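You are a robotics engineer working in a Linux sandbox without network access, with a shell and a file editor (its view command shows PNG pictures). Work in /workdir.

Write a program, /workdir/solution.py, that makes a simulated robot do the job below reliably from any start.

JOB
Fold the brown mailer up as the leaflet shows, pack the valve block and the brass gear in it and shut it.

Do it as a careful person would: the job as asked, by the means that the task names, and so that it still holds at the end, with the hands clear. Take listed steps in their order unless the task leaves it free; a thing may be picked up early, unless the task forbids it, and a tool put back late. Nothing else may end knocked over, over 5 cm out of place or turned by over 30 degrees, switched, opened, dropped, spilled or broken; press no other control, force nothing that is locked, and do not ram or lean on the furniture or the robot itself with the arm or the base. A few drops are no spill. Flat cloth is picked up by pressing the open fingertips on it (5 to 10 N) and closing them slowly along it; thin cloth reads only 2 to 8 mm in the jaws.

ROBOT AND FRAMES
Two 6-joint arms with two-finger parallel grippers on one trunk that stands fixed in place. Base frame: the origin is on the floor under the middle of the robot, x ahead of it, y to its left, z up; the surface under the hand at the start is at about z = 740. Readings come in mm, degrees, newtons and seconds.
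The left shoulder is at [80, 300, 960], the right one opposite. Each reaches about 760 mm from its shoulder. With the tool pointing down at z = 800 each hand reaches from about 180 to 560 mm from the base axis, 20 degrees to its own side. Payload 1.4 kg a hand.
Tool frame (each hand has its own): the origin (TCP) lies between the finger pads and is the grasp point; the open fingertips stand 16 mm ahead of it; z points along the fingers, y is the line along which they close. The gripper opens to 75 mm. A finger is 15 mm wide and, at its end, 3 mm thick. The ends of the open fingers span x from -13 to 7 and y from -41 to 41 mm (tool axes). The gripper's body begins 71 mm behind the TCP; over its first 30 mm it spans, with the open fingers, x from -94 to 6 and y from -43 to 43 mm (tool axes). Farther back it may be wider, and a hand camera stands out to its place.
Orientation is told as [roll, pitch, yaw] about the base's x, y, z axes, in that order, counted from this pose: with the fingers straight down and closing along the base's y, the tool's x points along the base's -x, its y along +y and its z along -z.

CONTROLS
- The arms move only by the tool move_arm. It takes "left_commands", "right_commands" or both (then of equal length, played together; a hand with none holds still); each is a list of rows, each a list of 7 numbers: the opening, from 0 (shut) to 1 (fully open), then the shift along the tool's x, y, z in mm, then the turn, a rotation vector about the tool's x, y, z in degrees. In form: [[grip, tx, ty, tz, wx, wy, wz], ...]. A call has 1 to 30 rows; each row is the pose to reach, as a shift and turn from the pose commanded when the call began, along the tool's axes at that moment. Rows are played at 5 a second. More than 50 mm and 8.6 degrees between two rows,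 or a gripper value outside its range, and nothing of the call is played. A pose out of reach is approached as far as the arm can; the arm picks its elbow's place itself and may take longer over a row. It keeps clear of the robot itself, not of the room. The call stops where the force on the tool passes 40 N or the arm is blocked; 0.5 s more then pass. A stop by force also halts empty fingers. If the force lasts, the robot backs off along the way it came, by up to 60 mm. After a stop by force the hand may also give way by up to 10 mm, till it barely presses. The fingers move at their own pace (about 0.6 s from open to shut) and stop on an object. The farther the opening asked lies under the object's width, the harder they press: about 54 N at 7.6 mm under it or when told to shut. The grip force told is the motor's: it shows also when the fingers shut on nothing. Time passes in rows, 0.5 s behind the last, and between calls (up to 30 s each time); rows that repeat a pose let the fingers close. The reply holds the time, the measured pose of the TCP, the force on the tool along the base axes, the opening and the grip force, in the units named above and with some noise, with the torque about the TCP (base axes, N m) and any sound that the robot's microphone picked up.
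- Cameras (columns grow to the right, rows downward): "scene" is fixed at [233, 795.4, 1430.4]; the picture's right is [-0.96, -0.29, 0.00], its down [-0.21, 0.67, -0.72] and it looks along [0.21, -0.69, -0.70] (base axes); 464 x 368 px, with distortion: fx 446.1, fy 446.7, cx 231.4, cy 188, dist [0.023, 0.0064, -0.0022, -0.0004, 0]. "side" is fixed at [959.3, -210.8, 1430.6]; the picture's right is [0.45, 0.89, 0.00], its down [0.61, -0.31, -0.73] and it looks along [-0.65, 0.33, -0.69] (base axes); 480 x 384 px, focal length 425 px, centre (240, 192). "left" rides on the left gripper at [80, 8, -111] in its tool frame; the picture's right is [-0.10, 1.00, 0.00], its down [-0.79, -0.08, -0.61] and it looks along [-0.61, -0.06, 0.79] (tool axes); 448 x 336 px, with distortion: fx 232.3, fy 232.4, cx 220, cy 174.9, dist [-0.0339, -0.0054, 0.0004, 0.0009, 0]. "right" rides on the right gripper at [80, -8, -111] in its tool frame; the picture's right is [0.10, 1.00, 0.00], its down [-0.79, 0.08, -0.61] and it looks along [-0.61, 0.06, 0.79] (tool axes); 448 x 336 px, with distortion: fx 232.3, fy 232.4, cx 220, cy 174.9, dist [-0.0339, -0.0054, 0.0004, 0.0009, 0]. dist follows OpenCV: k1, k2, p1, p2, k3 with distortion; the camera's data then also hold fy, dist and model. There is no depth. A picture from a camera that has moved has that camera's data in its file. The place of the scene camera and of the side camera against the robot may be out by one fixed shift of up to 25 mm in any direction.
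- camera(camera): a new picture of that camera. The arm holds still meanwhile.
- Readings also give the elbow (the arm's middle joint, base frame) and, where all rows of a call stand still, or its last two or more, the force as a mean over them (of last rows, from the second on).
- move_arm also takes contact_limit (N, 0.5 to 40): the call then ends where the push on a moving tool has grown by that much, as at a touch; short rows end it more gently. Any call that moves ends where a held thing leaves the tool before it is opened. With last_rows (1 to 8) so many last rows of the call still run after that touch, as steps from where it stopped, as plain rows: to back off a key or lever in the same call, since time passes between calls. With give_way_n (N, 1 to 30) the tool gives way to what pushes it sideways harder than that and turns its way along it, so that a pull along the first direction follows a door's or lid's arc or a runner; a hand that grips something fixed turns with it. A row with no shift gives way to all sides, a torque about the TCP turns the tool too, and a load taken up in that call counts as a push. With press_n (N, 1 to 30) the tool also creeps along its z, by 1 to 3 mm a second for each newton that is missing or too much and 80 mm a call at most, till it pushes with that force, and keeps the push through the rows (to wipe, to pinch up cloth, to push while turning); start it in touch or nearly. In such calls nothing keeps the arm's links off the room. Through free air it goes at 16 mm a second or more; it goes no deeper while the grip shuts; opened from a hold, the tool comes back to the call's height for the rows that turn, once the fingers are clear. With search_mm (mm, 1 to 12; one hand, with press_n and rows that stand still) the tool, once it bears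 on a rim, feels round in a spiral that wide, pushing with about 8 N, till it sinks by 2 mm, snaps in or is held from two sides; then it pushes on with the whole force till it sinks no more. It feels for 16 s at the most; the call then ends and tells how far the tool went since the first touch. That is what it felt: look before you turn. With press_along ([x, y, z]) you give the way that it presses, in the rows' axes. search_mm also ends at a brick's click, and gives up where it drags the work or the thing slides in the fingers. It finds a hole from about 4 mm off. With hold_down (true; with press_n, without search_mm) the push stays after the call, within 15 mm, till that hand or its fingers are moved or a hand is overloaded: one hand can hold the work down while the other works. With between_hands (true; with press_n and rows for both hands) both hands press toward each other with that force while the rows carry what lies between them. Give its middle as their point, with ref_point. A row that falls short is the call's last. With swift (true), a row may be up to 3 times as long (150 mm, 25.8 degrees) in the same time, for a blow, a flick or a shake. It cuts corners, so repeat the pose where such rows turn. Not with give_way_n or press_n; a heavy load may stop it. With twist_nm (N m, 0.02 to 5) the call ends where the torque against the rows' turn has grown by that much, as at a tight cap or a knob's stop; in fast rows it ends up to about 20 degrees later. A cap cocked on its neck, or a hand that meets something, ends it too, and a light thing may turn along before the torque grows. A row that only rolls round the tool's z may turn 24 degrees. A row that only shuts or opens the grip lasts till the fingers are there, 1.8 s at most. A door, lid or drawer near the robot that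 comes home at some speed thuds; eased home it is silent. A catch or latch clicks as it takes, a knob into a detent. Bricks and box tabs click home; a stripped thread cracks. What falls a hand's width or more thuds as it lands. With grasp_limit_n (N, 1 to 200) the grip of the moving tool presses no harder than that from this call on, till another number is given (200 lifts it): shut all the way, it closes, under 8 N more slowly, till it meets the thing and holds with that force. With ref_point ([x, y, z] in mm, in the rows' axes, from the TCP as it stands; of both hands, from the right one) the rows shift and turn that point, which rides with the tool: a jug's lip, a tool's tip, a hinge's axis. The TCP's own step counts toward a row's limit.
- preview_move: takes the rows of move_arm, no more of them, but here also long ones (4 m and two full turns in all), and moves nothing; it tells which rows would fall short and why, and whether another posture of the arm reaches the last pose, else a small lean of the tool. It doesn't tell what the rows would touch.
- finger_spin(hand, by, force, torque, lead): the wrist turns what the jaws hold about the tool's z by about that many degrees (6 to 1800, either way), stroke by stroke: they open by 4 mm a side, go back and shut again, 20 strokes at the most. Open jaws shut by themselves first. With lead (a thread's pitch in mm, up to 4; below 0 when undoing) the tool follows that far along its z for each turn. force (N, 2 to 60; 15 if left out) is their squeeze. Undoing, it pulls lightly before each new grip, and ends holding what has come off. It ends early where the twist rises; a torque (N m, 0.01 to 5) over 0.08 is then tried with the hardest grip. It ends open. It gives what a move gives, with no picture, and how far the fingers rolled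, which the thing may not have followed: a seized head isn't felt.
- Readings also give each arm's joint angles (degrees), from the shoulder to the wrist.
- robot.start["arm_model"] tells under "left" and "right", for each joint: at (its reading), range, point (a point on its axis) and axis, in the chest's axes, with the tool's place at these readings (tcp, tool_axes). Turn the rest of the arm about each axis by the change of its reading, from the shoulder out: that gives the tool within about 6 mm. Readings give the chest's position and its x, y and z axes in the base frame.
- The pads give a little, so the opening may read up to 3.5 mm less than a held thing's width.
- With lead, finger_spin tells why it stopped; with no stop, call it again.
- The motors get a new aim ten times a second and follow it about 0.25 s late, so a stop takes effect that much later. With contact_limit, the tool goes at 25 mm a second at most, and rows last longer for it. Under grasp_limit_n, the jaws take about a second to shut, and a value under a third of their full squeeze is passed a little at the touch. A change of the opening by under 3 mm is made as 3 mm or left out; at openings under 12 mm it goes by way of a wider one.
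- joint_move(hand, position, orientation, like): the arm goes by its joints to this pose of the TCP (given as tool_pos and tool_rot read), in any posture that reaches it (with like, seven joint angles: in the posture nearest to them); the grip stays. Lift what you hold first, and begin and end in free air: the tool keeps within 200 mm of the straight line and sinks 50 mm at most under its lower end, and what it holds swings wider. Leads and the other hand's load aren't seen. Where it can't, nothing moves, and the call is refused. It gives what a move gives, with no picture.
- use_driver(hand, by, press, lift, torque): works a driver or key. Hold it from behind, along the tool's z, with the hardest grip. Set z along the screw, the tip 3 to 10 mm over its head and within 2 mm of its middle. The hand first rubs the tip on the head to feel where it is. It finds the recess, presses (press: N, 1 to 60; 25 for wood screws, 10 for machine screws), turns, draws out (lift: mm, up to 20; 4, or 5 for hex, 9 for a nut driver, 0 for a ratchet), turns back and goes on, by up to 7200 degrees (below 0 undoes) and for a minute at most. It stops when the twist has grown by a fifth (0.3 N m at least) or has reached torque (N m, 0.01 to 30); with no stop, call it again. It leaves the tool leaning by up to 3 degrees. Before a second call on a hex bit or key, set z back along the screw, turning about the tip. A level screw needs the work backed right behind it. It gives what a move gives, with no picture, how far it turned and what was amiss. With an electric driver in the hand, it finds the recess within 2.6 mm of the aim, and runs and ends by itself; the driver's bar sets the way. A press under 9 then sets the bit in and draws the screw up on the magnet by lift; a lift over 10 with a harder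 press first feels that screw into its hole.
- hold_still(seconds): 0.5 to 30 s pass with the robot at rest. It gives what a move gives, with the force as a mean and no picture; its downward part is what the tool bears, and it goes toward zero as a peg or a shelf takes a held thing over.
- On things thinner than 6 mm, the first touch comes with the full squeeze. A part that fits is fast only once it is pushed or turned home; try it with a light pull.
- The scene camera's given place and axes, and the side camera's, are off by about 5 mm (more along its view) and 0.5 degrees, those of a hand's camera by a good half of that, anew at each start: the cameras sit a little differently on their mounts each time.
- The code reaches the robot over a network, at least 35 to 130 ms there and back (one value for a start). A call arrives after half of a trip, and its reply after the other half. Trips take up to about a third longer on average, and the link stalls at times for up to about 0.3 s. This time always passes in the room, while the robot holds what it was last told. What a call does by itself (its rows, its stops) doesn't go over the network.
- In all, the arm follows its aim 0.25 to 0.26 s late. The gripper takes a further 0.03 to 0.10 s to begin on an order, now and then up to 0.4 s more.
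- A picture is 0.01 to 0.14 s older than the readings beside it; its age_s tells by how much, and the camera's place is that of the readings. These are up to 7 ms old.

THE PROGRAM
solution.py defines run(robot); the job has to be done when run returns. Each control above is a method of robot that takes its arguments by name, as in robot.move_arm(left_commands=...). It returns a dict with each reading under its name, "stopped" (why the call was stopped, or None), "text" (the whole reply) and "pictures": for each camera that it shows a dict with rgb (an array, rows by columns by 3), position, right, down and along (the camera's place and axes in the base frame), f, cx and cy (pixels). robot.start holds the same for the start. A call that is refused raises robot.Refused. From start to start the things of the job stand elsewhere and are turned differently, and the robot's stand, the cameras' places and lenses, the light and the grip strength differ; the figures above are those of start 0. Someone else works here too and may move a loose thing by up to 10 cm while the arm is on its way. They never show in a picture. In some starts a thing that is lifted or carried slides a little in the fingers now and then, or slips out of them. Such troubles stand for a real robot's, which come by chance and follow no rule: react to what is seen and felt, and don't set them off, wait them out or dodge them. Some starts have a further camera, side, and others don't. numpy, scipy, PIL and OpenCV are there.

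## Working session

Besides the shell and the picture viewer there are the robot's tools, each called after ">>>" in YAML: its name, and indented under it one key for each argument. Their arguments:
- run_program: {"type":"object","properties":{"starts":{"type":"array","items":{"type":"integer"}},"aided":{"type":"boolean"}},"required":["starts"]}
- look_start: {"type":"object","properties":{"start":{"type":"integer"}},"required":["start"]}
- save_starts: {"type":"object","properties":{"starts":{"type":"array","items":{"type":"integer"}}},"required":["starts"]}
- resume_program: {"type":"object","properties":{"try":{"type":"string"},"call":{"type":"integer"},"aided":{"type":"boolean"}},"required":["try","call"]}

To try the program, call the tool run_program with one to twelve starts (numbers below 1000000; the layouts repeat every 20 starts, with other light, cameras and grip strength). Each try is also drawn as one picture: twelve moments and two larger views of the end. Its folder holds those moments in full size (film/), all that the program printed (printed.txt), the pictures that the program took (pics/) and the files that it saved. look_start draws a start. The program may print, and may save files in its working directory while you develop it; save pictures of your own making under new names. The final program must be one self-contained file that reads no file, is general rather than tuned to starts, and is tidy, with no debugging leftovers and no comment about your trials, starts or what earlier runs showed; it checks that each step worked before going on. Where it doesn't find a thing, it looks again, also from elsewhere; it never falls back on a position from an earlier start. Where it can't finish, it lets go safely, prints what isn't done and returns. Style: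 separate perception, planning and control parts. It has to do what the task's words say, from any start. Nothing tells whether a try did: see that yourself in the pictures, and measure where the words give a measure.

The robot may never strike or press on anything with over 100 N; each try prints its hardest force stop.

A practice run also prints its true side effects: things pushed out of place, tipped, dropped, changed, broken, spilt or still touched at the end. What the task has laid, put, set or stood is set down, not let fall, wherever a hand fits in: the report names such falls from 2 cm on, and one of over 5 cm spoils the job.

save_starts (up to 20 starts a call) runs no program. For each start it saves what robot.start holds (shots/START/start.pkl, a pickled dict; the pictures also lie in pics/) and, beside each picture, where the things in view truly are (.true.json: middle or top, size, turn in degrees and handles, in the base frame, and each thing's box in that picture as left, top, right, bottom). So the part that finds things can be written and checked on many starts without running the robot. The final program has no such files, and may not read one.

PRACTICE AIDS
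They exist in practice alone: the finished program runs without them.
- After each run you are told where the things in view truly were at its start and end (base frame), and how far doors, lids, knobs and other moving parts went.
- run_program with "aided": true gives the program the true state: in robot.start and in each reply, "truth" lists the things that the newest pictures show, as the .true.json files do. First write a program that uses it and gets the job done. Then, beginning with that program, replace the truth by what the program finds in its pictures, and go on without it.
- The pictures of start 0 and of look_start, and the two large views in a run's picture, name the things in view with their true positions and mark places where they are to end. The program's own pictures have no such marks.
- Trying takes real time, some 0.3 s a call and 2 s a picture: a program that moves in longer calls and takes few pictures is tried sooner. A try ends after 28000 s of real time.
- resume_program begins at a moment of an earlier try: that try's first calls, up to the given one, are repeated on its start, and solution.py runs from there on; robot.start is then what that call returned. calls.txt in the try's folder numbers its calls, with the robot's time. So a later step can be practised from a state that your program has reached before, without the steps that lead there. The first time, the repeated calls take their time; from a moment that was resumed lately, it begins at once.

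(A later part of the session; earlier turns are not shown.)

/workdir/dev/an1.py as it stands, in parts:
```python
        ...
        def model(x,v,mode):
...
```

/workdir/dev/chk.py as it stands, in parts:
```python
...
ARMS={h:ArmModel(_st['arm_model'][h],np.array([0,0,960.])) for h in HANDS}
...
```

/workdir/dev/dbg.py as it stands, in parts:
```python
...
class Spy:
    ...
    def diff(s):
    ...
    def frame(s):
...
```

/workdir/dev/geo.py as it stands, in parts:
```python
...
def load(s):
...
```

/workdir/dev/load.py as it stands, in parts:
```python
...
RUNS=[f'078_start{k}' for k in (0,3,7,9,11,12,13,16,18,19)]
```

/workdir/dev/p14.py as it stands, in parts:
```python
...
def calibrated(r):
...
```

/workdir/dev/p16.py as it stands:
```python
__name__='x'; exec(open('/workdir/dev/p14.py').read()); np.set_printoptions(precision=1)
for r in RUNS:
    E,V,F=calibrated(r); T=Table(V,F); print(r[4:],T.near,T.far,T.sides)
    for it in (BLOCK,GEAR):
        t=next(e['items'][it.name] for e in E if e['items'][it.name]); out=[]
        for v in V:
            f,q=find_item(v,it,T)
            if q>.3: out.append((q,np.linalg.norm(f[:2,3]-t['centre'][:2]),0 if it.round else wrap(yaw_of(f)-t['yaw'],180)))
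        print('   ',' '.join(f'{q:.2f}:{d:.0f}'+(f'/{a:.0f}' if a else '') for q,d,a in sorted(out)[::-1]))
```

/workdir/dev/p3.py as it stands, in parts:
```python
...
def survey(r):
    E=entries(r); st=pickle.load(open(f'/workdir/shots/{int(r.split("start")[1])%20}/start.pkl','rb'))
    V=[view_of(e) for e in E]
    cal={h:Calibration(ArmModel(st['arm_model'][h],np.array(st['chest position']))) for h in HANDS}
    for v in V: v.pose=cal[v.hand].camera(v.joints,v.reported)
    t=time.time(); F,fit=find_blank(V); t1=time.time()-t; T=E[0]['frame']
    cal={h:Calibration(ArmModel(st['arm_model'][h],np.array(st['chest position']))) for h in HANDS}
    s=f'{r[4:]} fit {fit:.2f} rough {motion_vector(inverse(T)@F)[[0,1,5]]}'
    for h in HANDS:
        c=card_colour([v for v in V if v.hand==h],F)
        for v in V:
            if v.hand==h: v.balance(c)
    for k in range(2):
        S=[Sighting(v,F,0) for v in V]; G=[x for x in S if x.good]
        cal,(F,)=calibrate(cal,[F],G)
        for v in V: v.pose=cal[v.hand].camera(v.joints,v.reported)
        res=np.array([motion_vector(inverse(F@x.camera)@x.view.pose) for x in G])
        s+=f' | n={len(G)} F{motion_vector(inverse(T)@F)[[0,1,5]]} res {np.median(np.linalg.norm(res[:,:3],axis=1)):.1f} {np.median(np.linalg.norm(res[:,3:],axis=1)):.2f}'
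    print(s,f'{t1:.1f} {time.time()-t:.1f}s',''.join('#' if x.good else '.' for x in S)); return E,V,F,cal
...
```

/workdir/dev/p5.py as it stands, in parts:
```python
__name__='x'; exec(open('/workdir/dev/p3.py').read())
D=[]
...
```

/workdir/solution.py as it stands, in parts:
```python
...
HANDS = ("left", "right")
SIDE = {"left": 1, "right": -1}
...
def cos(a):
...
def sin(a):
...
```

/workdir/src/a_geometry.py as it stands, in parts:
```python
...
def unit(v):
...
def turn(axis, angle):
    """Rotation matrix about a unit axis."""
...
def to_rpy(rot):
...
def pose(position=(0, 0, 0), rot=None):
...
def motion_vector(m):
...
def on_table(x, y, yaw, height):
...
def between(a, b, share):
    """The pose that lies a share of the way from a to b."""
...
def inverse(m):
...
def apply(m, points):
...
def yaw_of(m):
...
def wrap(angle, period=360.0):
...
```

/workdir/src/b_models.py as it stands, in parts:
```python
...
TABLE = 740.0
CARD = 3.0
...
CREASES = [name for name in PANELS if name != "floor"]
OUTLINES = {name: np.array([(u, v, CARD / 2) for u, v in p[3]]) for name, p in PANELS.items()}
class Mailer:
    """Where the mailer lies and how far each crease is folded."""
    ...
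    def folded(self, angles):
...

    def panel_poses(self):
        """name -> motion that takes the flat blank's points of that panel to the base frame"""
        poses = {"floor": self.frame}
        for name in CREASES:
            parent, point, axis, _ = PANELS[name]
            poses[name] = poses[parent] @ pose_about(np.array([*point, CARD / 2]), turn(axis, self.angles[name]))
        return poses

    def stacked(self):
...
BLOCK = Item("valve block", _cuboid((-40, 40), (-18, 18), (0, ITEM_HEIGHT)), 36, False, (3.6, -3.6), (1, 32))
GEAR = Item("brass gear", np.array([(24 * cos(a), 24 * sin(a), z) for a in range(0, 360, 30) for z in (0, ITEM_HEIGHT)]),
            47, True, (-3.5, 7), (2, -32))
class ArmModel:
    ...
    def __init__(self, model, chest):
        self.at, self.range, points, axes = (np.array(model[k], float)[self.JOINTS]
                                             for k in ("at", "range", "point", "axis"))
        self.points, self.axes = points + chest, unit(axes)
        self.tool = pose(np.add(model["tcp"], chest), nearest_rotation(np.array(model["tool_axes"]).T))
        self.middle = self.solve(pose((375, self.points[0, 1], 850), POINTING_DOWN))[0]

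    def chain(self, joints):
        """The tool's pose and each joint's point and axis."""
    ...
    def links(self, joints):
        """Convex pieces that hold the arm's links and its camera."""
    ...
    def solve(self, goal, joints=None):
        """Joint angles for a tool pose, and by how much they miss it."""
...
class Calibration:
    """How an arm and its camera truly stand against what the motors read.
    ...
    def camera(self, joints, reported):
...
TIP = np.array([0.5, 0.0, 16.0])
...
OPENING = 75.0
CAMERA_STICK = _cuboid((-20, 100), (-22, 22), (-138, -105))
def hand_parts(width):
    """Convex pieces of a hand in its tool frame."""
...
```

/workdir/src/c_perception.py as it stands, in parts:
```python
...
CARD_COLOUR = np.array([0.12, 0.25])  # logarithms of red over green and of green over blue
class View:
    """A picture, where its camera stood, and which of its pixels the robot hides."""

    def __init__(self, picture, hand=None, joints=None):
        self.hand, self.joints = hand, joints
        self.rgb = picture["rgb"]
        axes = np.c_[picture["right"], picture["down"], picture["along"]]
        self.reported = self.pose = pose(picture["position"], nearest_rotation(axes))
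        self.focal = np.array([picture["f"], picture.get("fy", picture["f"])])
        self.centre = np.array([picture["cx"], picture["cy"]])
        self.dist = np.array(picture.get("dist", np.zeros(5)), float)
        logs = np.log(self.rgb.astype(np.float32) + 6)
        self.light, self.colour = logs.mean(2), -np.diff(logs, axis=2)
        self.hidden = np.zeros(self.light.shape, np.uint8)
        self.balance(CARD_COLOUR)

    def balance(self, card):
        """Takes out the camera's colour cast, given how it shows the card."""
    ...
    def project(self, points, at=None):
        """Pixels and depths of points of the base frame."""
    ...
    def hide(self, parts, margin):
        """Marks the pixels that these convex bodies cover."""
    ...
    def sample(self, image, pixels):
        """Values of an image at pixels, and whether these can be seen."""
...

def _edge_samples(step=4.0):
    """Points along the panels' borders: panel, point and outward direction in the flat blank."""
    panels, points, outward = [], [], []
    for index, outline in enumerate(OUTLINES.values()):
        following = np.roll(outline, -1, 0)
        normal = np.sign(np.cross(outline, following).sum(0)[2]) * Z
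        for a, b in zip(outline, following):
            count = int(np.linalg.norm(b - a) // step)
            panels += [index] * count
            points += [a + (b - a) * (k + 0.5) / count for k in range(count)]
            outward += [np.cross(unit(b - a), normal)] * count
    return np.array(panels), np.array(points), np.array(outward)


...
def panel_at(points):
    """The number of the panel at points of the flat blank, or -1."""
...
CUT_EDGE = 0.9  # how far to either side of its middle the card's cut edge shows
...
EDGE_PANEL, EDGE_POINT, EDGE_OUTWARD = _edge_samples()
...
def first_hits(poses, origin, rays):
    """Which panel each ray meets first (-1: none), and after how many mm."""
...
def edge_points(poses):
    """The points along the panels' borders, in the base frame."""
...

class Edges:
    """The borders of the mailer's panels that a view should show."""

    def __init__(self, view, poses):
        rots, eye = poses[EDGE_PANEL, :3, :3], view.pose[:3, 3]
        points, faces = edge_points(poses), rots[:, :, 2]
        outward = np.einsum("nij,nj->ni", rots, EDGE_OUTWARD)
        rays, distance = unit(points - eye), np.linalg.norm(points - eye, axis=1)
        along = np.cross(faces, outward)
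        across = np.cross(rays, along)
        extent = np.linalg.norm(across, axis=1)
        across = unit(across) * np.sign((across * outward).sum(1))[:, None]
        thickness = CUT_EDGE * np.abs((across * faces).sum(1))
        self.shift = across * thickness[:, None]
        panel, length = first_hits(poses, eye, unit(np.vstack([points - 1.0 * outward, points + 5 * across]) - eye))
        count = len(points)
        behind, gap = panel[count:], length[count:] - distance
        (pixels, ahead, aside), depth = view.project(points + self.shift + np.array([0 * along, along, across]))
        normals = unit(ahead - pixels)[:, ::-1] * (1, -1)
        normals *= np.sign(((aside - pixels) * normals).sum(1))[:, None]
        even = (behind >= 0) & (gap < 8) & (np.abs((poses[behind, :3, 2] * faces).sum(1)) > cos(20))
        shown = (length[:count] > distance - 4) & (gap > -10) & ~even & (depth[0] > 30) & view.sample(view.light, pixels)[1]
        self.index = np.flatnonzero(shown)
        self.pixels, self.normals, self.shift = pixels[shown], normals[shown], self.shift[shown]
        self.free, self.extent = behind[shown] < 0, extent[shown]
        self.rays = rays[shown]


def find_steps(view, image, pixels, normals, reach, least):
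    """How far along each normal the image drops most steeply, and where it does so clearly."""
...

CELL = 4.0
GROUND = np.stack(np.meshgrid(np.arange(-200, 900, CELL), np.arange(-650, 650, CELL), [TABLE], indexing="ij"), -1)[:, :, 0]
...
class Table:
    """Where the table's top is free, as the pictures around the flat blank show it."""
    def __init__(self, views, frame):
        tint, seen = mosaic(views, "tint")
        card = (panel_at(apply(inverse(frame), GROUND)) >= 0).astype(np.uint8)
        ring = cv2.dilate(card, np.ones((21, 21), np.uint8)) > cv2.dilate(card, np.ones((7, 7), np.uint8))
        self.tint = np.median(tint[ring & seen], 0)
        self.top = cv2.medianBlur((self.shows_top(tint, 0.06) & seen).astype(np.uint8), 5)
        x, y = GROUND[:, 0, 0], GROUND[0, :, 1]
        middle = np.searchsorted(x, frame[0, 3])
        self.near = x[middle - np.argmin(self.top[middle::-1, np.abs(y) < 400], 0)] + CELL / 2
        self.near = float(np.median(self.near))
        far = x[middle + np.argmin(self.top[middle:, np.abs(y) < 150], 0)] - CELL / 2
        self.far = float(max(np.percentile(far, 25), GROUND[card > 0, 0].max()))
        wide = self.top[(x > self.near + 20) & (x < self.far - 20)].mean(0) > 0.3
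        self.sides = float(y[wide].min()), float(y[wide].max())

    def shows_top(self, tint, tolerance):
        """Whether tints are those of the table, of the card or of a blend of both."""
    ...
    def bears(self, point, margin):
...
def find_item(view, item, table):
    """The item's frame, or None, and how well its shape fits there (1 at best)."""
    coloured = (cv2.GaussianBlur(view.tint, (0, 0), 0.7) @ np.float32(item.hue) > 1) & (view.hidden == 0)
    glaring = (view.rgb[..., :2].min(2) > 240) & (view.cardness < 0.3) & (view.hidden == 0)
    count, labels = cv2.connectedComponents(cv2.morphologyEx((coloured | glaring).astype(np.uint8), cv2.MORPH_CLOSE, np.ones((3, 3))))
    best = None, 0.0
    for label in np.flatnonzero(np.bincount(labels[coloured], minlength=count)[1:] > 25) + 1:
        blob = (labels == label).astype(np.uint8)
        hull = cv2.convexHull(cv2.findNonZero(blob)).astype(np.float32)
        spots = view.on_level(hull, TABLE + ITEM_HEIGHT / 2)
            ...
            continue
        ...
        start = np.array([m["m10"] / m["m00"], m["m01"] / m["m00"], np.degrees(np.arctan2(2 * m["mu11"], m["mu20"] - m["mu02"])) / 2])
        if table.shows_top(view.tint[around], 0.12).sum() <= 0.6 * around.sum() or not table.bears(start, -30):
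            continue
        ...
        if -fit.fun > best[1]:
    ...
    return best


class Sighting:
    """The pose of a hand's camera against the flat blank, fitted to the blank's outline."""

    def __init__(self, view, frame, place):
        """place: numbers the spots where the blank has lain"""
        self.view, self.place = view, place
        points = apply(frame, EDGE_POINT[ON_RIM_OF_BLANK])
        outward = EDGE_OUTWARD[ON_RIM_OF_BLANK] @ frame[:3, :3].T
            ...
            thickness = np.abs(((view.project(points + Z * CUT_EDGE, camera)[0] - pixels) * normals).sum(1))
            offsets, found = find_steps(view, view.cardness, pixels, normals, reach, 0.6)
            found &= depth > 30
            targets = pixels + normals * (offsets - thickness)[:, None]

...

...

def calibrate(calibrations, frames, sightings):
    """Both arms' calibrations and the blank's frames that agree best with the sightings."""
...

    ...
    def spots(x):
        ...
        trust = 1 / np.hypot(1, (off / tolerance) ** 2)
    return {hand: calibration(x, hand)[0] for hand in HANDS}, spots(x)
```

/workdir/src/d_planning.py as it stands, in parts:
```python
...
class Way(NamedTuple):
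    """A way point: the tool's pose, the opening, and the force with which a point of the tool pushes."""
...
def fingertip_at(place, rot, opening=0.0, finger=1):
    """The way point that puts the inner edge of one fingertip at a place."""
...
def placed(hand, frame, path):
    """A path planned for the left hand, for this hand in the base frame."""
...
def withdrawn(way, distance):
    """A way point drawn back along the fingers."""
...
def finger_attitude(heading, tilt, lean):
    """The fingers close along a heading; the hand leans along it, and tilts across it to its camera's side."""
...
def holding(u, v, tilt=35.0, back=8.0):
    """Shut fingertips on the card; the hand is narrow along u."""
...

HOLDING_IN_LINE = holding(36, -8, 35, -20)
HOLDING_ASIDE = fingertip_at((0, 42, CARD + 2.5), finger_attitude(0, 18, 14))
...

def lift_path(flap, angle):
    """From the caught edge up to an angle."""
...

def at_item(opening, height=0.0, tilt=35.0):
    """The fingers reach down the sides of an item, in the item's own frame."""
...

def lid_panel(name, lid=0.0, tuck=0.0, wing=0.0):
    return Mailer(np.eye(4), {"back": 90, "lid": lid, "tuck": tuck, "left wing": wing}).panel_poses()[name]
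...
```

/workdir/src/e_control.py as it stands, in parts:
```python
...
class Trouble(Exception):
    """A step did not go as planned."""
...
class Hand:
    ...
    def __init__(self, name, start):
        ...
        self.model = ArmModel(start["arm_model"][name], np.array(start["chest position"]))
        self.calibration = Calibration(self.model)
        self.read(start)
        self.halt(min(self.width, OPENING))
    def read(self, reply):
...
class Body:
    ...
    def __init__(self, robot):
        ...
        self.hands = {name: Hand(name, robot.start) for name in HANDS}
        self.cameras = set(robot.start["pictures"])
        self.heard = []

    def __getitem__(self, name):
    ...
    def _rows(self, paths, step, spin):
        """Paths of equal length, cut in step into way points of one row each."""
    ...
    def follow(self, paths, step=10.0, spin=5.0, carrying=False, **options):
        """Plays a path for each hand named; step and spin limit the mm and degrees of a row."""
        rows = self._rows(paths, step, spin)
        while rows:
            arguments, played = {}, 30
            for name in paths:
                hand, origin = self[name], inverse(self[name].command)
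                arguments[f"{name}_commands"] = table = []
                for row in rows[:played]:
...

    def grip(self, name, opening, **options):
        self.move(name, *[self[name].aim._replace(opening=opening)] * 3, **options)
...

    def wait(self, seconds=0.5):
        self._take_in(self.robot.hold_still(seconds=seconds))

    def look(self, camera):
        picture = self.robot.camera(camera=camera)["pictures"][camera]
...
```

```bash
cd /workdir && cat > dev/p17.py <<'E'
__name__='x'; exec(open('/workdir/dev/p14.py').read()); np.set_printoptions(precision=1)
for r in RUNS[1:9:2]:
    E,V,F=calibrated(r); T=Table(V,F); res=[]
    for lean in range(0,45,3):
      for dx in range(-6,40,4):
        for yaw in (-4,-2,0,2,4):
          g=np.stack(np.meshgrid([0],np.arange(-130,131,10.),np.arange(20,200,10.)),-1).reshape(-1,3)@turn(Y,lean).T@turn(Z,yaw).T+(T.far+dx,0,740); A=[]
          for v in V[1:8]+V[11:18]:
            px,d=v.project(g); t,ok=v.sample(v.cardness,px); A.append(np.where(ok&(d>30),t,np.nan))
          A=np.array(A); n=np.isfinite(A).sum(0); res.append((np.nanvar(A[:,n>2],0).mean(),lean,dx,yaw))
    print(r,T.far,sorted(res)[:3])
E
python3 dev/p17.py 2>&1 | sed 's/np.float..//g'
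```

```text
078_start3 598.0 [((0.019046564), 27, -6, -2), ((0.0216797), 27, -6, -4), ((0.024131015), 24, 2, 0)]
078_start9 602.0 [((0.01226941), 27, -6, -2), ((0.013896771), 27, -6, 0), ((0.0146614155), 27, -6, -4)]
078_start12 746.0 [((0.0074722166), 30, -2, 4), ((0.007684978), 30, -6, 4), ((0.008832829), 27, -2, 4)]
078_start16 606.0 [((0.020496832), 27, -6, -2), ((0.024582239), 24, -6, -2), ((0.024619121), 27, -6, 0)]
```

```bash
cd /workdir && python3 - <<'E'
s=open('src/c_perception.py').read()
s=s.replace("table.shows_top(view.tint[around], 0.12).sum() <= 0.6 * around.sum() or not table.bears(start, -30)","table.shows_top(view.tint[around], 0.1).sum() <= 0.6 * around.sum() or not table.bears(start, 5)")
s=s.replace('''        self.near = x[middle - np.argmin(self.top[middle::-1, np.abs(y) < 400], 0)] + CELL / 2
        self.near = float(np.median(self.near))
''','''        self.near = float(np.median(x[middle - np.argmin(self.top[middle::-1, np.abs(y) < 400], 0)])) + CELL
''')
s=s.replace('''    return {hand: calibration(x, hand)[0] for hand in HANDS}, spots(x)
''','''    return {hand: calibration(x, hand)[0] for hand in HANDS}, spots(x), [s for s, t in zip(sightings, trust) if t > 0.5]
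''')
# one place only
a=s.index('def calibrate(')
s=s[:a]+'''def calibrate(calibrations, frame, sightings):
    """Both arms' calibrations and the blank's frame that agree best with the sightings, and those that agree."""
    size = len(Calibration.USUAL)
    known = {}

    def calibration(x, hand):
        errors = x[size * HANDS.index(hand):][:size]
        key = hand, errors.tobytes()
        if key not in known:
            fitted = Calibration(calibrations[hand].model, errors.copy())
            known[key] = fitted, {s: fitted.camera(s.view.joints, s.view.reported) for s in sightings if s.view.hand == hand}
        return known[key]

    def misses(x):
        cameras, lying = {**calibration(x, "left")[1], **calibration(x, "right")[1]}, on_table(*x[-3:], TABLE)
        return np.array([s.weight @ motion_vector(inverse(lying @ s.camera) @ cameras[s]) for s in sightings])

    usual = np.r_[Calibration.USUAL, Calibration.USUAL, frame[:2, 3], yaw_of(frame)]
    spread = np.r_[Calibration.SPREAD, Calibration.SPREAD, 100, 100, 100]
    x, trust = usual, np.ones(len(sightings))
    for tolerance in (12, 6, 4, 4):
        x = least_squares(lambda x: np.r_[(misses(x) * trust[:, None]).ravel(), (x - usual) / spread], x, x_scale=spread, max_nfev=3).x
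        trust = 1 / np.hypot(1, (np.linalg.norm(misses(x), axis=1) / tolerance) ** 2)
    return ({hand: calibration(x, hand)[0] for hand in HANDS}, on_table(*x[-3:], TABLE),
            [s for s, share in zip(sightings, trust) if share > 0.5])


class Tracker:
    """Fits the mailer's place and crease angles to pictures."""

    def __init__(self, views):
        self.views = views

    def cover(self, poses):
        """Pixels of card less pixels of anything else, within the silhouette."""
        corners = np.vstack([apply(m, outline) for m, outline in zip(poses, OUTLINES.values())])
        ends, total = np.cumsum([len(outline) for outline in OUTLINES.values()]), 0.0
        for view in self.views:
            shape = np.zeros_like(view.hidden)
            for polygon in np.split(np.clip(view.project(corners)[0] * 8, -3e4, 3e4).astype(np.int32), ends[:-1]):
                cv2.fillPoly(shape, [polygon], 1, shift=3)
            total += view.cardness[shape > view.hidden].sum()
        return float(total)

    def evidence(self, poses):
        """For each panel, the pixels of border that should show, and how many of these do."""
        due, shown = np.zeros((2, len(poses)))
        for view in self.views:
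            edges = Edges(view, poses)
            if len(edges.index):
                due += np.bincount(EDGE_PANEL[edges.index], edges.length, len(poses))
                shown += np.bincount(EDGE_PANEL[edges.index], edges.length * edges.steps(1.5)[1], len(poses))
        return due, shown

    def score(self, mailer):
        poses = mailer.stacked()
        due, shown = self.evidence(poses)
        return 0.12 * self.cover(poses) + shown.sum() - 0.45 * due.sum()

    def shifted(self, mailer, steps):
        """Climbs to the place nearby where the silhouette fits best."""
        best = self.cover(mailer.stacked())
        for step in steps:
            for _ in range(10):
                trials = [mailer.moved(step * sign * axis * (1, 1, 0.4)) for axis in np.eye(3) for sign in (1, -1)]
                covers = [self.cover(trial.stacked()) for trial in trials]
                if max(covers) <= best:
                    break
                best, mailer = max(covers), trials[int(np.argmax(covers))]
        return mailer

    def scanned(self, mailer, crease):
        """The mailer with that angle of one crease which fits best."""
        angles = np.r_[mailer.angles[crease], np.arange(-64 if "ear" in crease else -8, 136, 4)]
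        return max((mailer.folded({crease: angle}) for angle in angles),
                   key=lambda trial: self.score(trial) - 0.1 * abs(trial.angles[crease] - mailer.angles[crease]))

    def refined(self, mailer, spread):
        """Least squares on the panels' borders; spread tells how far each crease may give."""
        stiffness, moved = 1 / np.r_[20, 20, 10, [spread[name] for name in CREASES]] ** 2, 0
        for reach in (6, 4, 3, 2.5, 2.5):
            poses = mailer.stacked()
            points = edge_points(poses)
            nudged = np.array([edge_points(mailer.moved(0.1 * change).stacked()) for change in np.eye(len(stiffness))])
            information, pull = np.diag(stiffness), -stiffness * moved
            for view in self.views:
                edges = Edges(view, poses)
                if len(edges.index):
                    offsets, clarity = edges.steps(reach)
                    jac = ((view.project(nudged[:, edges.index])[0] - view.project(points[edges.index])[0]) * edges.normals).sum(2) / 0.1
                    weights = clarity ** 2 * np.where(edges.free, 1, 0.5) * edges.length / (1 + (3 * offsets / reach) ** 2) / 10
                    information, pull = information + (jac * weights) @ jac.T, pull + (jac * weights) @ offsets
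            change = np.linalg.solve(information, pull)
            mailer, moved = mailer.moved(change), moved + change
        return mailer

    def fit(self, guesses, loose, spread):
        """The best fit from several guesses; the loose creases may stand at any angle."""
        fits = []
        for mailer in guesses:
            mailer = self.shifted(mailer, (12, 4))
            for _ in range(2):
                for crease in loose:
                    mailer = self.scanned(mailer, crease)
                mailer = self.refined(mailer, {**spread, **dict.fromkeys(loose, 20)})
            fits.append(mailer)
        return max(fits, key=self.score)

    def agreement(self, mailer):
        """The share of the mailer's borders that shows where it should."""
        due, shown = self.evidence(mailer.stacked())
        return shown.sum() / (due.sum() + 100)
'''
s=s.replace('''    def __init__(self, view, frame, place):
        """place: numbers the spots where the blank has lain"""
        self.view, self.place = view, place
''','''    def __init__(self, view, frame):
        self.view = view
''')
s=s.replace('''            offsets, found = find_steps(view, view.cardness, pixels, normals, reach, 0.6)
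            found &= depth > 30
''','''            offsets, heights = find_steps(view, view.cardness, pixels, normals, reach)
            found = (heights > 0.6) & (depth > 30)
''')
a=s.index('class Edges:'); b=s.index('CELL = 4.0')
s=s[:a]+'''def find_steps(view, image, pixels, normals, reach, either_way=False):
    """How far along each normal the image drops most steeply, and by how much (0 where that is not seen)."""
    steps = np.arange(-reach - 3, reach + 3.01, 0.5)
    line = pixels[:, None] + steps[:, None] * normals[:, None]
    across = normals[:, None, ::-1] * (1, -1)
    profiles, seen = view.sample(image, np.array([line + k * across for k in (-1.5, 0, 1.5)]))
    kernel = np.array([1, 1, 0.7, 0, -0.7, -1, -1]) / 2.7 if either_way else np.array([1, 1, 1, 1, 0.7, 0, -0.7, -1, -1, -1, -1]) / 4.7
    drop = cv2.filter2D(profiles.mean(0), -1, kernel[None])
    drop = np.abs(drop) if either_way else drop
    drop[cv2.erode(seen[1].astype(np.uint8), np.ones((1, 11), np.uint8)) == 0] = 0
    best = np.clip(np.argmax(drop * np.exp(-0.35 * (steps / reach) ** 2) * (np.abs(steps) <= reach), 1), 1, len(steps) - 2)
    before, peak, after = (drop[np.arange(len(best)), best + k] for k in (-1, 0, 1))
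    offsets = steps[best] + 0.5 * np.clip(0.5 * (before - after) / np.minimum(before - 2 * peak + after, -1e-9), -1, 1)
    return offsets, peak * ((before > 0) & (after > 0) & (peak > 0.97 * np.maximum(before, after)) & (np.abs(steps[best]) <= reach))


class Edges:
    """The borders of the mailer's panels that a view should show; free ones stand against the background."""

    def __init__(self, view, poses):
        rots, eye = poses[EDGE_PANEL, :3, :3], view.pose[:3, 3]
        points, faces = edge_points(poses), rots[:, :, 2]
        outward = np.einsum("nij,nj->ni", rots, EDGE_OUTWARD)
        distance, along = np.linalg.norm(points - eye, axis=1), np.cross(faces, outward)
        across = unit(np.cross(points - eye, along))
        across *= np.sign((across * outward).sum(1))[:, None]
        border = points + CUT_EDGE * across * np.abs((across * faces).sum(1))[:, None]
        (pixels, ahead, aside), depth = view.project(border + np.array([0 * along, along, across]))
        index = np.flatnonzero((depth[0] > 30) & view.sample(view.light, pixels)[1])
        probes = np.array([points - outward, points + 5 * across])[:, index]
        (_, behind), (to_point, to_behind) = (a.reshape(2, -1) for a in first_hits(poses, eye, unit(probes.reshape(-1, 3) - eye)))
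        gap = to_behind - distance[index]
        even = (gap < 8) & (np.abs((poses[behind, :3, 2] * faces[index]).sum(1)) > cos(20))
        shown = (to_point > distance[index] - 4) & (gap > -10) & ~even
        self.view, self.index, self.free = view, index[shown], behind[shown] < 0
        self.pixels, tangents = pixels[self.index], (ahead - pixels)[self.index]
        self.length = EDGE_STEP * np.linalg.norm(tangents, axis=1)
        self.normals = unit(tangents)[:, ::-1] * (1, -1)
        self.normals *= np.sign(((aside - pixels)[self.index] * self.normals).sum(1))[:, None]

    def steps(self, reach):
        """How many pixels outward the picture shows each border, and how clearly (0 to 1)."""
        in_colour, colour = find_steps(self.view, self.view.cardness, self.pixels, self.normals, reach)
        in_light, light = find_steps(self.view, self.view.light, self.pixels, self.normals, reach, either_way=True)
        return np.where(self.free, in_colour, in_light), np.clip(np.where(self.free, colour / 0.7, light / 0.08) - 0.3, 0, 1)


'''+s[b:]
s=s.replace("def _edge_samples(step=4.0):","EDGE_STEP = 4.0\n\n\ndef _edge_samples():").replace("// step)\n            panels","// EDGE_STEP)\n            panels")
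open('src/c_perception.py','w').write(s)
s=open('src/b_models.py').read()
s=s.replace('''    def panel_poses(self):''','''    def moved(self, change):
        """change: u, v and yaw, then, if given, the angle of each crease"""
        angles = {name: self.angles[name] + more for name, more in zip(CREASES, change[3:])}
        return Mailer(self.frame @ on_table(*change[:3], 0), {**self.angles, **angles})

    def panel_poses(self):''')
open('src/b_models.py','w').write(s)
s=open('dev/p3.py').read().replace("Sighting(v,F,0)","Sighting(v,F)").replace("cal,(F,)=calibrate(cal,[F],G)","cal,F,G=calibrate(cal,F,G)").replace("for k in range(2)","for k in range(1)"); open('dev/p3.py','w').write(s)
E
python3 dev/p3.py | cut -c1-110; cat > dev/p18.py <<'E'
__name__='x'; exec(open('/workdir/dev/p14.py').read()); np.set_printoptions(precision=1); import time
for r in RUNS[:5]:
    E,V,F=calibrated(r); t=time.time(); T=Tracker([V[0],V[8],V[10],V[18]]); M=T.fit([Mailer(F@on_table(25,-20,8,0))],['left back ear'],dict.fromkeys(CREASES,3))
    print(r,motion_vector(inverse(E[0]['frame'])@M.frame)[[0,1,5]],np.array(list(M.angles.values())),round(T.agreement(M),2),round(time.time()-t,1))
E
python3 dev/p18.py
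```

```text
start0 fit 0.70 rough [-0.65  9.46  0.01] | n=19 F[ 0.02 -0.4   0.15] res 1.7 0.43 0.5 3.2s ################.#
start3 fit 0.62 rough [-0.4  -0.4  -3.34] | n=16 F[-0.05  0.85 -0.4 ] res 1.5 0.25 0.5 3.1s .##.############.#
start7 fit 0.59 rough [-1.99  6.15 -0.86] | n=20 F[0.31 1.16 0.04] res 1.8 0.42 0.5 3.8s ####################
start9 fit 0.68 rough [ 7.4  -6.2   0.18] | n=19 F[ 0.14 -0.77  0.04] res 1.4 0.26 0.5 3.2s ######.###########
start11 fit 0.63 rough [12.83  9.14 -0.29] | n=20 F[ 0.1   0.36 -0.22] res 1.4 0.21 0.5 3.5s #################
start12 fit 0.57 rough [-16.12   4.86   2.27] | n=18 F[-0.29 -0.37 -0.12] res 0.9 0.17 0.5 3.2s ##########.###
start13 fit 0.70 rough [-9.43  4.8   0.25] | n=18 F[-0.14 -0.09 -0.18] res 1.4 0.24 0.5 3.0s ####.###########.
start16 fit 0.70 rough [15.12 13.25 -0.48] | n=19 F[ 1.1  -0.38  0.25] res 2.1 0.45 0.5 3.4s ######.##########
start18 fit 0.54 rough [ 0.87 -8.59 -1.6 ] | n=18 F[-0.07 -0.2   0.17] res 1.3 0.24 0.5 3.2s ##########.######
start19 fit 0.64 rough [ 5.35  0.47 -1.36] | n=17 F[-0.11 -0.3  -0.09] res 1.5 0.26 0.6 3.0s ##########.#####.
[-0.    1.    0.28  0.54  0.11  0.06  0.53 -0.61 -0.08  0.02  0.08  0.05  0.    0.   -0.54  0.   -1.12  0.  ]
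[0.32 0.19 0.19 2.51 1.64 2.63 2.16 1.76 2.7  0.13 0.1  0.09 0.71 0.39 0.64 0.08 0.13 0.03]
078_start0 [-1.7  0.  -0.1] [-0.5  1.5 -1.3 -0.8 -0.5  3.6  1.7 -2.9 -1.2 -1.1  0.3 -1.2 -0.3  1.2 -0.8 -1.2] 0.58 1.4
078_start3 [-1.5  1.3 -0.6] [-0.7  1.  -1.5 -1.1 -0.7  5.2  4.  -0.9 -0.2 -0.1  0.4 -0.9 -1.1 -1.1  0.5  0.6] 0.61 1.4
078_start7 [-1.1  0.6  0.3] [-2.8  0.7 -1.7  0.1 -1.3 -1.2 -0.2 -1.5  0.9  0.9  1.8 -0.5 -1.1  1.  -0.3 -0.4] 0.59 1.3
078_start9 [-0.5  0.2  0.3] [-1.4 -0.5 -0.  -0.  -0.3 -0.6  0.5 -0.8  0.1  0.1 -0.1 -0.2 -1.7  0.9 -0.2 -0.3] 0.56 1.3
078_start11 [-0.9  0.2 -0.2] [-2.6 -0.  -0.7  0.5  0.4 -0.2 -0.2  0.2  0.4  0.2  1.9 -1.   0.6 -1.3  1.   1.2] 0.68 1.2
```

```bash
cd /workdir && cp src/f_job.py dev/old_job.py && python3 - <<'E'
s=open('src/d_planning.py').read()
a=s.index('HOLDING_IN_LINE ='); b=s.index('def lift_path')
s=s[:a]+'''class Hold(NamedTuple):
    """Shut fingertips press on the card; the hand comes in from a way point."""
    way: Way
    force: float
    back: float = 90.0
    aside: tuple = (0, 0, 0)

    @property
    def entry(self):
        return withdrawn(self.way, self.back).shifted(self.aside)


HOLD_FOR_BACK = Hold(holding(15, 15, 35, 22), 18)
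HOLD_FOR_FRONT = Hold(holding(36, -8, 35, -20), 16, 90, (-30, 0, 20))
HOLD_ASIDE = Hold(fingertip_at((0, 42, CARD + 2.5), finger_attitude(0, 18, 14)), 14, 120, (0, 30, 0))
HOLD_OUTSIDE = Hold(fingertip_at((15, 151, CARD + 2.5), finger_attitude(0, 10, 26)), 16)


def _posts(*posts):
    return [Way(pose(place, finger_attitude(*angles)), 0.0) for place, angles in posts]


STATION = pose((370, 0, TABLE))  # the frame of the poses that don't depend on where the mailer lies
REST, *LOOKOUTS = _posts(((-60, 300, 200), (-45, 10, 0)), ((15, 220, 215), (-26, 7, 0)), ((-40, 260, 205), (-122, 8, 11)))
SURVEY = _posts(((-25, 205, 130), (-100, 25, -35)), ((55, 0, 120), (-90, 10, 5)), ((15, 140, 130), (-40, 40, 60)),
                ((-50, 40, 175), (55, -10, 50)), ((-65, 30, 155), (40, 30, 5)), ((45, 95, 100), (45, 35, -5)),
                ((40, 75, 135), (55, -20, -5)))
SEARCH = _posts(((30, 370, 215), (0, 10, 0)), ((110, 340, 200), (5, 28, 0)), ((-60, 380, 220), (0, -8, 0)),
                ((100, 170, 210), (-10, 22, 0)))
SHELF_FRONT, SHELF_TOP = 175.0, 865.0


def intrusion(way, table):
    """How far a hand would reach into the robot's own shelf, or past the free top of the table, where the leaflet leans."""
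    x, y, z = apply(way.pose, np.vstack(hand_parts(way.opening) + [CAMERA_STICK])).T
    depth = np.minimum(SHELF_FRONT - x, SHELF_TOP - z)
    if table:
        depth = np.maximum(depth, np.minimum(x - 0.4 * (z - TABLE) - table.far, 320 - np.abs(y)))
    return depth.max()


def feasible(arm, table, path):
    """Whether an arm reaches these way points with room to spare."""
    joints = arm.middle
    for way in path:
        joints, miss = arm.solve(way.pose, joints)
        if miss > 0.5 or np.abs(joints[:, None] - arm.range).min() < 4 or intrusion(way, table) > -6:
            return False
        if np.linalg.norm(arm.chain(joints)[1][3] - arm.points[1]) > arm.stretch - 8:
            return False
    return True


def dragging(hand, arm, table, start, goal, spots):
    """Way points of a fingertip that stays on one of these spots of the card while that slides to a goal."""
    frames = [between(start, goal, share) for share in np.linspace(0, 1, 5)]
    for u, v in spots:
        places = [apply(frame, (u, SIDE[hand] * v, 0)) for frame in frames]
        for angles in ((15, 0, 15), (-45, 10, 10), (-90, 15, 0)):
            tip = fingertip_at((0, 0, CARD + 0.5), finger_attitude(*angles))
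            path = [placed(hand, pose(place), [tip])[0] for place in places]
            if all(table.bears(place, 12) for place in places) and feasible(arm, table, [withdrawn(path[0], 90)] + path):
                return path
    return None


class Grasp(NamedTuple):
    """The fingers reach down the sides of an item; they close along y of the frame."""
    hand: str
    frame: np.ndarray
    tilt: float
    lean: float

    def way(self, opening, height=0.0):
        place = 2 * self.tilt / PACKING_TILT, 0, 5.5 + height + max(opening, 36) / 2 * abs(sin(self.lean))
        return placed(self.hand, self.frame, [fingertip_at(place, finger_attitude(0, self.tilt, self.lean), opening, 0)])[0]

    def reachable(self, arm, table):
        return feasible(arm, table, [withdrawn(self.way(OPENING), HOVER), self.way(OPENING), self.way(0, 25)])


PACKING_TILT, HOVER = 35.0, 120.0
CLEARING = 355.0  # how far to either side the hands pass low over the table while they fold


def grasps(hand, item, frame):
    """Ways to take an item, the best first."""
    turns = np.arange(-120, 76, 15) if item.round else wrap(SIDE[hand] * yaw_of(frame) + np.array([0, 180]))
    options = [(abs(heading + 10) / 60 + abs(tilt - PACKING_TILT) / 4 + abs(lean) / 3, heading, tilt, lean)
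               for heading in turns if -140 < heading < 95 for tilt in (PACKING_TILT, 45, 20, 5) for lean in (0, -7, 7, -13, 13)]
    return [Grasp(hand, on_table(*frame[:2, 3], SIDE[hand] * heading, TABLE), tilt, lean) for _, heading, tilt, lean in sorted(options)]


def gap_to_blank(point, start, goal):
    """How near the flat blank comes to a point while it slides from one frame to another."""
    spots = np.array([apply(inverse(between(start, goal, share)), point) for share in np.linspace(0, 1, 12)])
    return 0.0 if (panel_at(spots) >= 0).any() else np.linalg.norm((spots[:, None] - EDGE_POINT)[..., :2], axis=2).min()


def out_of_the_way(item, frame, start, goal):
    return np.abs(apply(frame, item.corners)[:, 1]).min() > CLEARING and gap_to_blank(frame[:3, 3], start, goal) > item.radius + 12


def parking_places(hand, item, table, start, goal):
    """Frames where an item can wait while the mailer is folded, the best first."""
    frames = [on_table(x, SIDE[hand] * y, 0, TABLE) for y in (395, 430, 465, 500) for x in (430, 480, 380, 530, 330)]
    return [frame for frame in frames if table.bears(frame[:3, 3], item.radius + 15) and out_of_the_way(item, frame, start, goal)]


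'''+s[b:]
a=s.index('def at_item('); b=s.index('def lid_panel')
s=s[:a]+s[b:]
open('src/d_planning.py','w').write(s)
s=open('src/b_models.py').read()
s=s.replace('''        self.middle = self.solve''','''        self.stretch = np.linalg.norm(np.diff(self.points[1:4], axis=0), axis=1).sum()
        self.middle = self.solve''')
open('src/b_models.py','w').write(s)
s=open('src/e_control.py').read()
s=s.replace('''        self.cameras = set(robot.start["pictures"])
        self.heard = []
''','''        self.heard, self.table = [], None
''')
s=s.replace('''        rows = self._rows(paths, step, spin)
        while rows:
''','''        rows = self._rows(paths, step, spin)
        for name in paths:
            if max(intrusion(row[name], self.table) for row in rows) > max(intrusion(self[name].aim, self.table), 0) + 1:
                raise Trouble("there is no room for the hand")
        while rows:
''')
a=s.index('    def grip(self'); b=s.index('    def wait(self')
s=s[:a]+s[b:]
a=s.index('    def look(self')
s=s[:a]+'''    def look(self, name):
        """A picture from one hand's camera."""
        own = self[name]
        view = View(self.robot.camera(camera=name)["pictures"][name], name, own.joints)
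        view.pose = own.calibration.camera(view.joints, view.reported)
        view.balance(own.card_colour)
        for hand in self.hands.values():
            parts = [apply(hand.pose, part) for part in hand_parts(hand.width)]
            view.hide(parts[:-1] if hand is own else parts + hand.model.links(hand.joints), 6)
        return view


'''
s=s.replace("self.calibration = Calibration(self.model)\n","self.calibration, self.card_colour = Calibration(self.model), CARD_COLOUR\n")
open('src/e_control.py','w').write(s)
s=open('src/c_perception.py').read()
s=s.replace("def __init__(self, picture, hand=None, joints=None):","def __init__(self, picture, hand, joints):")
open('src/c_perception.py','w').write(s)
E
cat > dev/p19.py <<'E'
exec(open('/workdir/dev/load.py').read()); import json
A=ARMS['left']; print(A.points,A.range.tolist(),A.stretch)
class T_:
    bears=Table.bears
for k in range(20):
    T={}
    for f in glob.glob(f'/workdir/shots/{k}/pics/*.true.json'):
        for t in json.load(open(f))['things']: T[t['name']]=t
    m=T['brown mailer']; F=on_table(*m['centre'][:2],m['yaw']+90,TABLE); tb=T_(); tb.near={0:222,3:116,7:170,9:130,11:170,12:270,13:116,16:122,18:270,19:270}.get(k,np.clip(F[0,3]-150,120,270)); tb.far=tb.near+478; tb.sides=(-460,520)
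    G=on_table(min(tb.far-305,338),0,0,TABLE); s=f'{k} '
    for h,it in (('left',BLOCK),('right',GEAR)):
        p=dragging(h,ARMS[h],tb,F,G,[(-15,135),(25,130),(88,120),(170,110)]); s+=f"| drag {None if p is None else apply(inverse(F)@p[0].pose,TIP)[0].round()} {None if p is None else to_rpy(p[0].pose[:3,:3])[2].round()}"
        t=T[it.name]; f=on_table(*t['centre'][:2],t['yaw'],TABLE); g=next((g for g in grasps(h,it,f) if g.reachable(ARMS[h],tb)),None)
        P=[q for q in parking_places(h,it,tb,F,G) if g and g._replace(frame=q).reachable(ARMS[h],tb)]
        s+=f" {'ok  ' if out_of_the_way(it,f,F,G) else 'move'} {g and (round(yaw_of(g.frame)),int(g.tilt),g.lean)} {P[0][:2,3] if P else None} "
    print(s)
for w in placed('left',STATION,[REST]+LOOKOUTS+SEARCH+SURVEY): print(feasible(A,None,[w]),end=' ')
E
python3 dev/p19.py
```

```text
[[  60.   300.   919.1]
 [  76.   312.   960. ]
 [ 165.3  379.2 1199.2]
 [ 366.7  530.8 1191.7]
 [ 398.6  554.8 1118. ]
 [ 367.1  531.4 1082.4]] [[-148.0, 173.0], [-88.0, 118.0], [2.0, 175.0], [-88.0, 88.0], [2.0, 178.0], [-118.0, 118.0]] 516.2127065757229
0 | drag -15.0 -43.0 ok   (37, 35, 0) [430. 395.] | drag -15.0 -15.0 move (15, 35, 0) [ 430. -395.] 
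1 | drag -15.0 -43.0 move (-80, 35, 0) [430. 395.] | drag -15.0 -15.0 move (15, 35, 0) [ 430. -395.] 
2 | drag -15.0 15.0 move (17, 35, 0) [430. 395.] | drag -15.0 43.0 ok   (15, 35, 0) [ 430. -395.] 
3 | drag -15.0 -90.0 move (-47, 35, 0) [430. 395.] | drag -15.0 90.0 move (15, 35, 0) [ 430. -395.] 
4 | drag -15.0 -90.0 move (38, 35, 0) [430. 395.] | drag -15.0 90.0 move (60, 35, 0) [ 430. -395.] 
5 | drag -15.0 15.0 ok   (-82, 20, 0) [530. 395.] | drag -15.0 -15.0 move (15, 35, 0) [ 430. -395.] 
6 | drag -15.0 15.0 move (64, 35, 0) [430. 395.] | drag -15.0 43.0 move (15, 35, 0) [ 430. -395.] 
7 | drag -15.0 15.0 move (70, 35, 0) [430. 395.] | drag -15.0 -15.0 move (15, 35, 0) [ 430. -395.] 
8 | drag -15.0 -90.0 move (-51, 35, 0) [430. 395.] | drag -15.0 43.0 move (15, 35, 0) [ 430. -395.] 
9 | drag 25.0 -90.0 move (48, 35, 0) [430. 395.] | drag -15.0 43.0 move (15, 35, 0) [ 430. -395.] 
10 | drag -15.0 15.0 move (-61, 35, 0) [430. 395.] | drag -15.0 -15.0 move (15, 35, 0) [ 430. -395.] 
11 | drag -15.0 15.0 move (73, 35, 0) [430. 395.] | drag -15.0 90.0 move (15, 35, 0) [ 430. -395.] 
12 | drag -15.0 15.0 move (-30, 35, 0) [430. 395.] | drag -15.0 -15.0 move (15, 35, 0) [ 430. -395.] 
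13 | drag 25.0 -90.0 move (10, 35, 0) [430. 395.] | drag -15.0 43.0 move (15, 35, 0) [ 430. -395.] 
14 | drag -15.0 15.0 move (-11, 35, 0) [430. 395.] | drag -15.0 90.0 move (15, 35, 0) [ 430. -395.] 
15 | drag -15.0 15.0 move (-82, 20, -13) [330. 395.] | drag -15.0 -15.0 move (15, 35, 0) [ 430. -395.] 
16 | drag -15.0 -43.0 move (52, 35, 0) [430. 395.] | drag 88.0 90.0 move (15, 35, 0) [ 430. -395.] 
17 | drag -15.0 15.0 move (-75, 35, 0) [430. 395.] | drag -15.0 -15.0 move (15, 35, 0) [ 430. -395.] 
18 | drag -15.0 15.0 ok   (85, 35, 0) [430. 395.] | drag -15.0 -15.0 move (15, 35, 0) [ 430. -395.] 
19 | drag -15.0 15.0 ok   (25, 35, 0) [380. 430.] | drag -15.0 -15.0 move (15, 35, 0) [ 430. -395.] 
True True True True True True True True True True True True True True 
```

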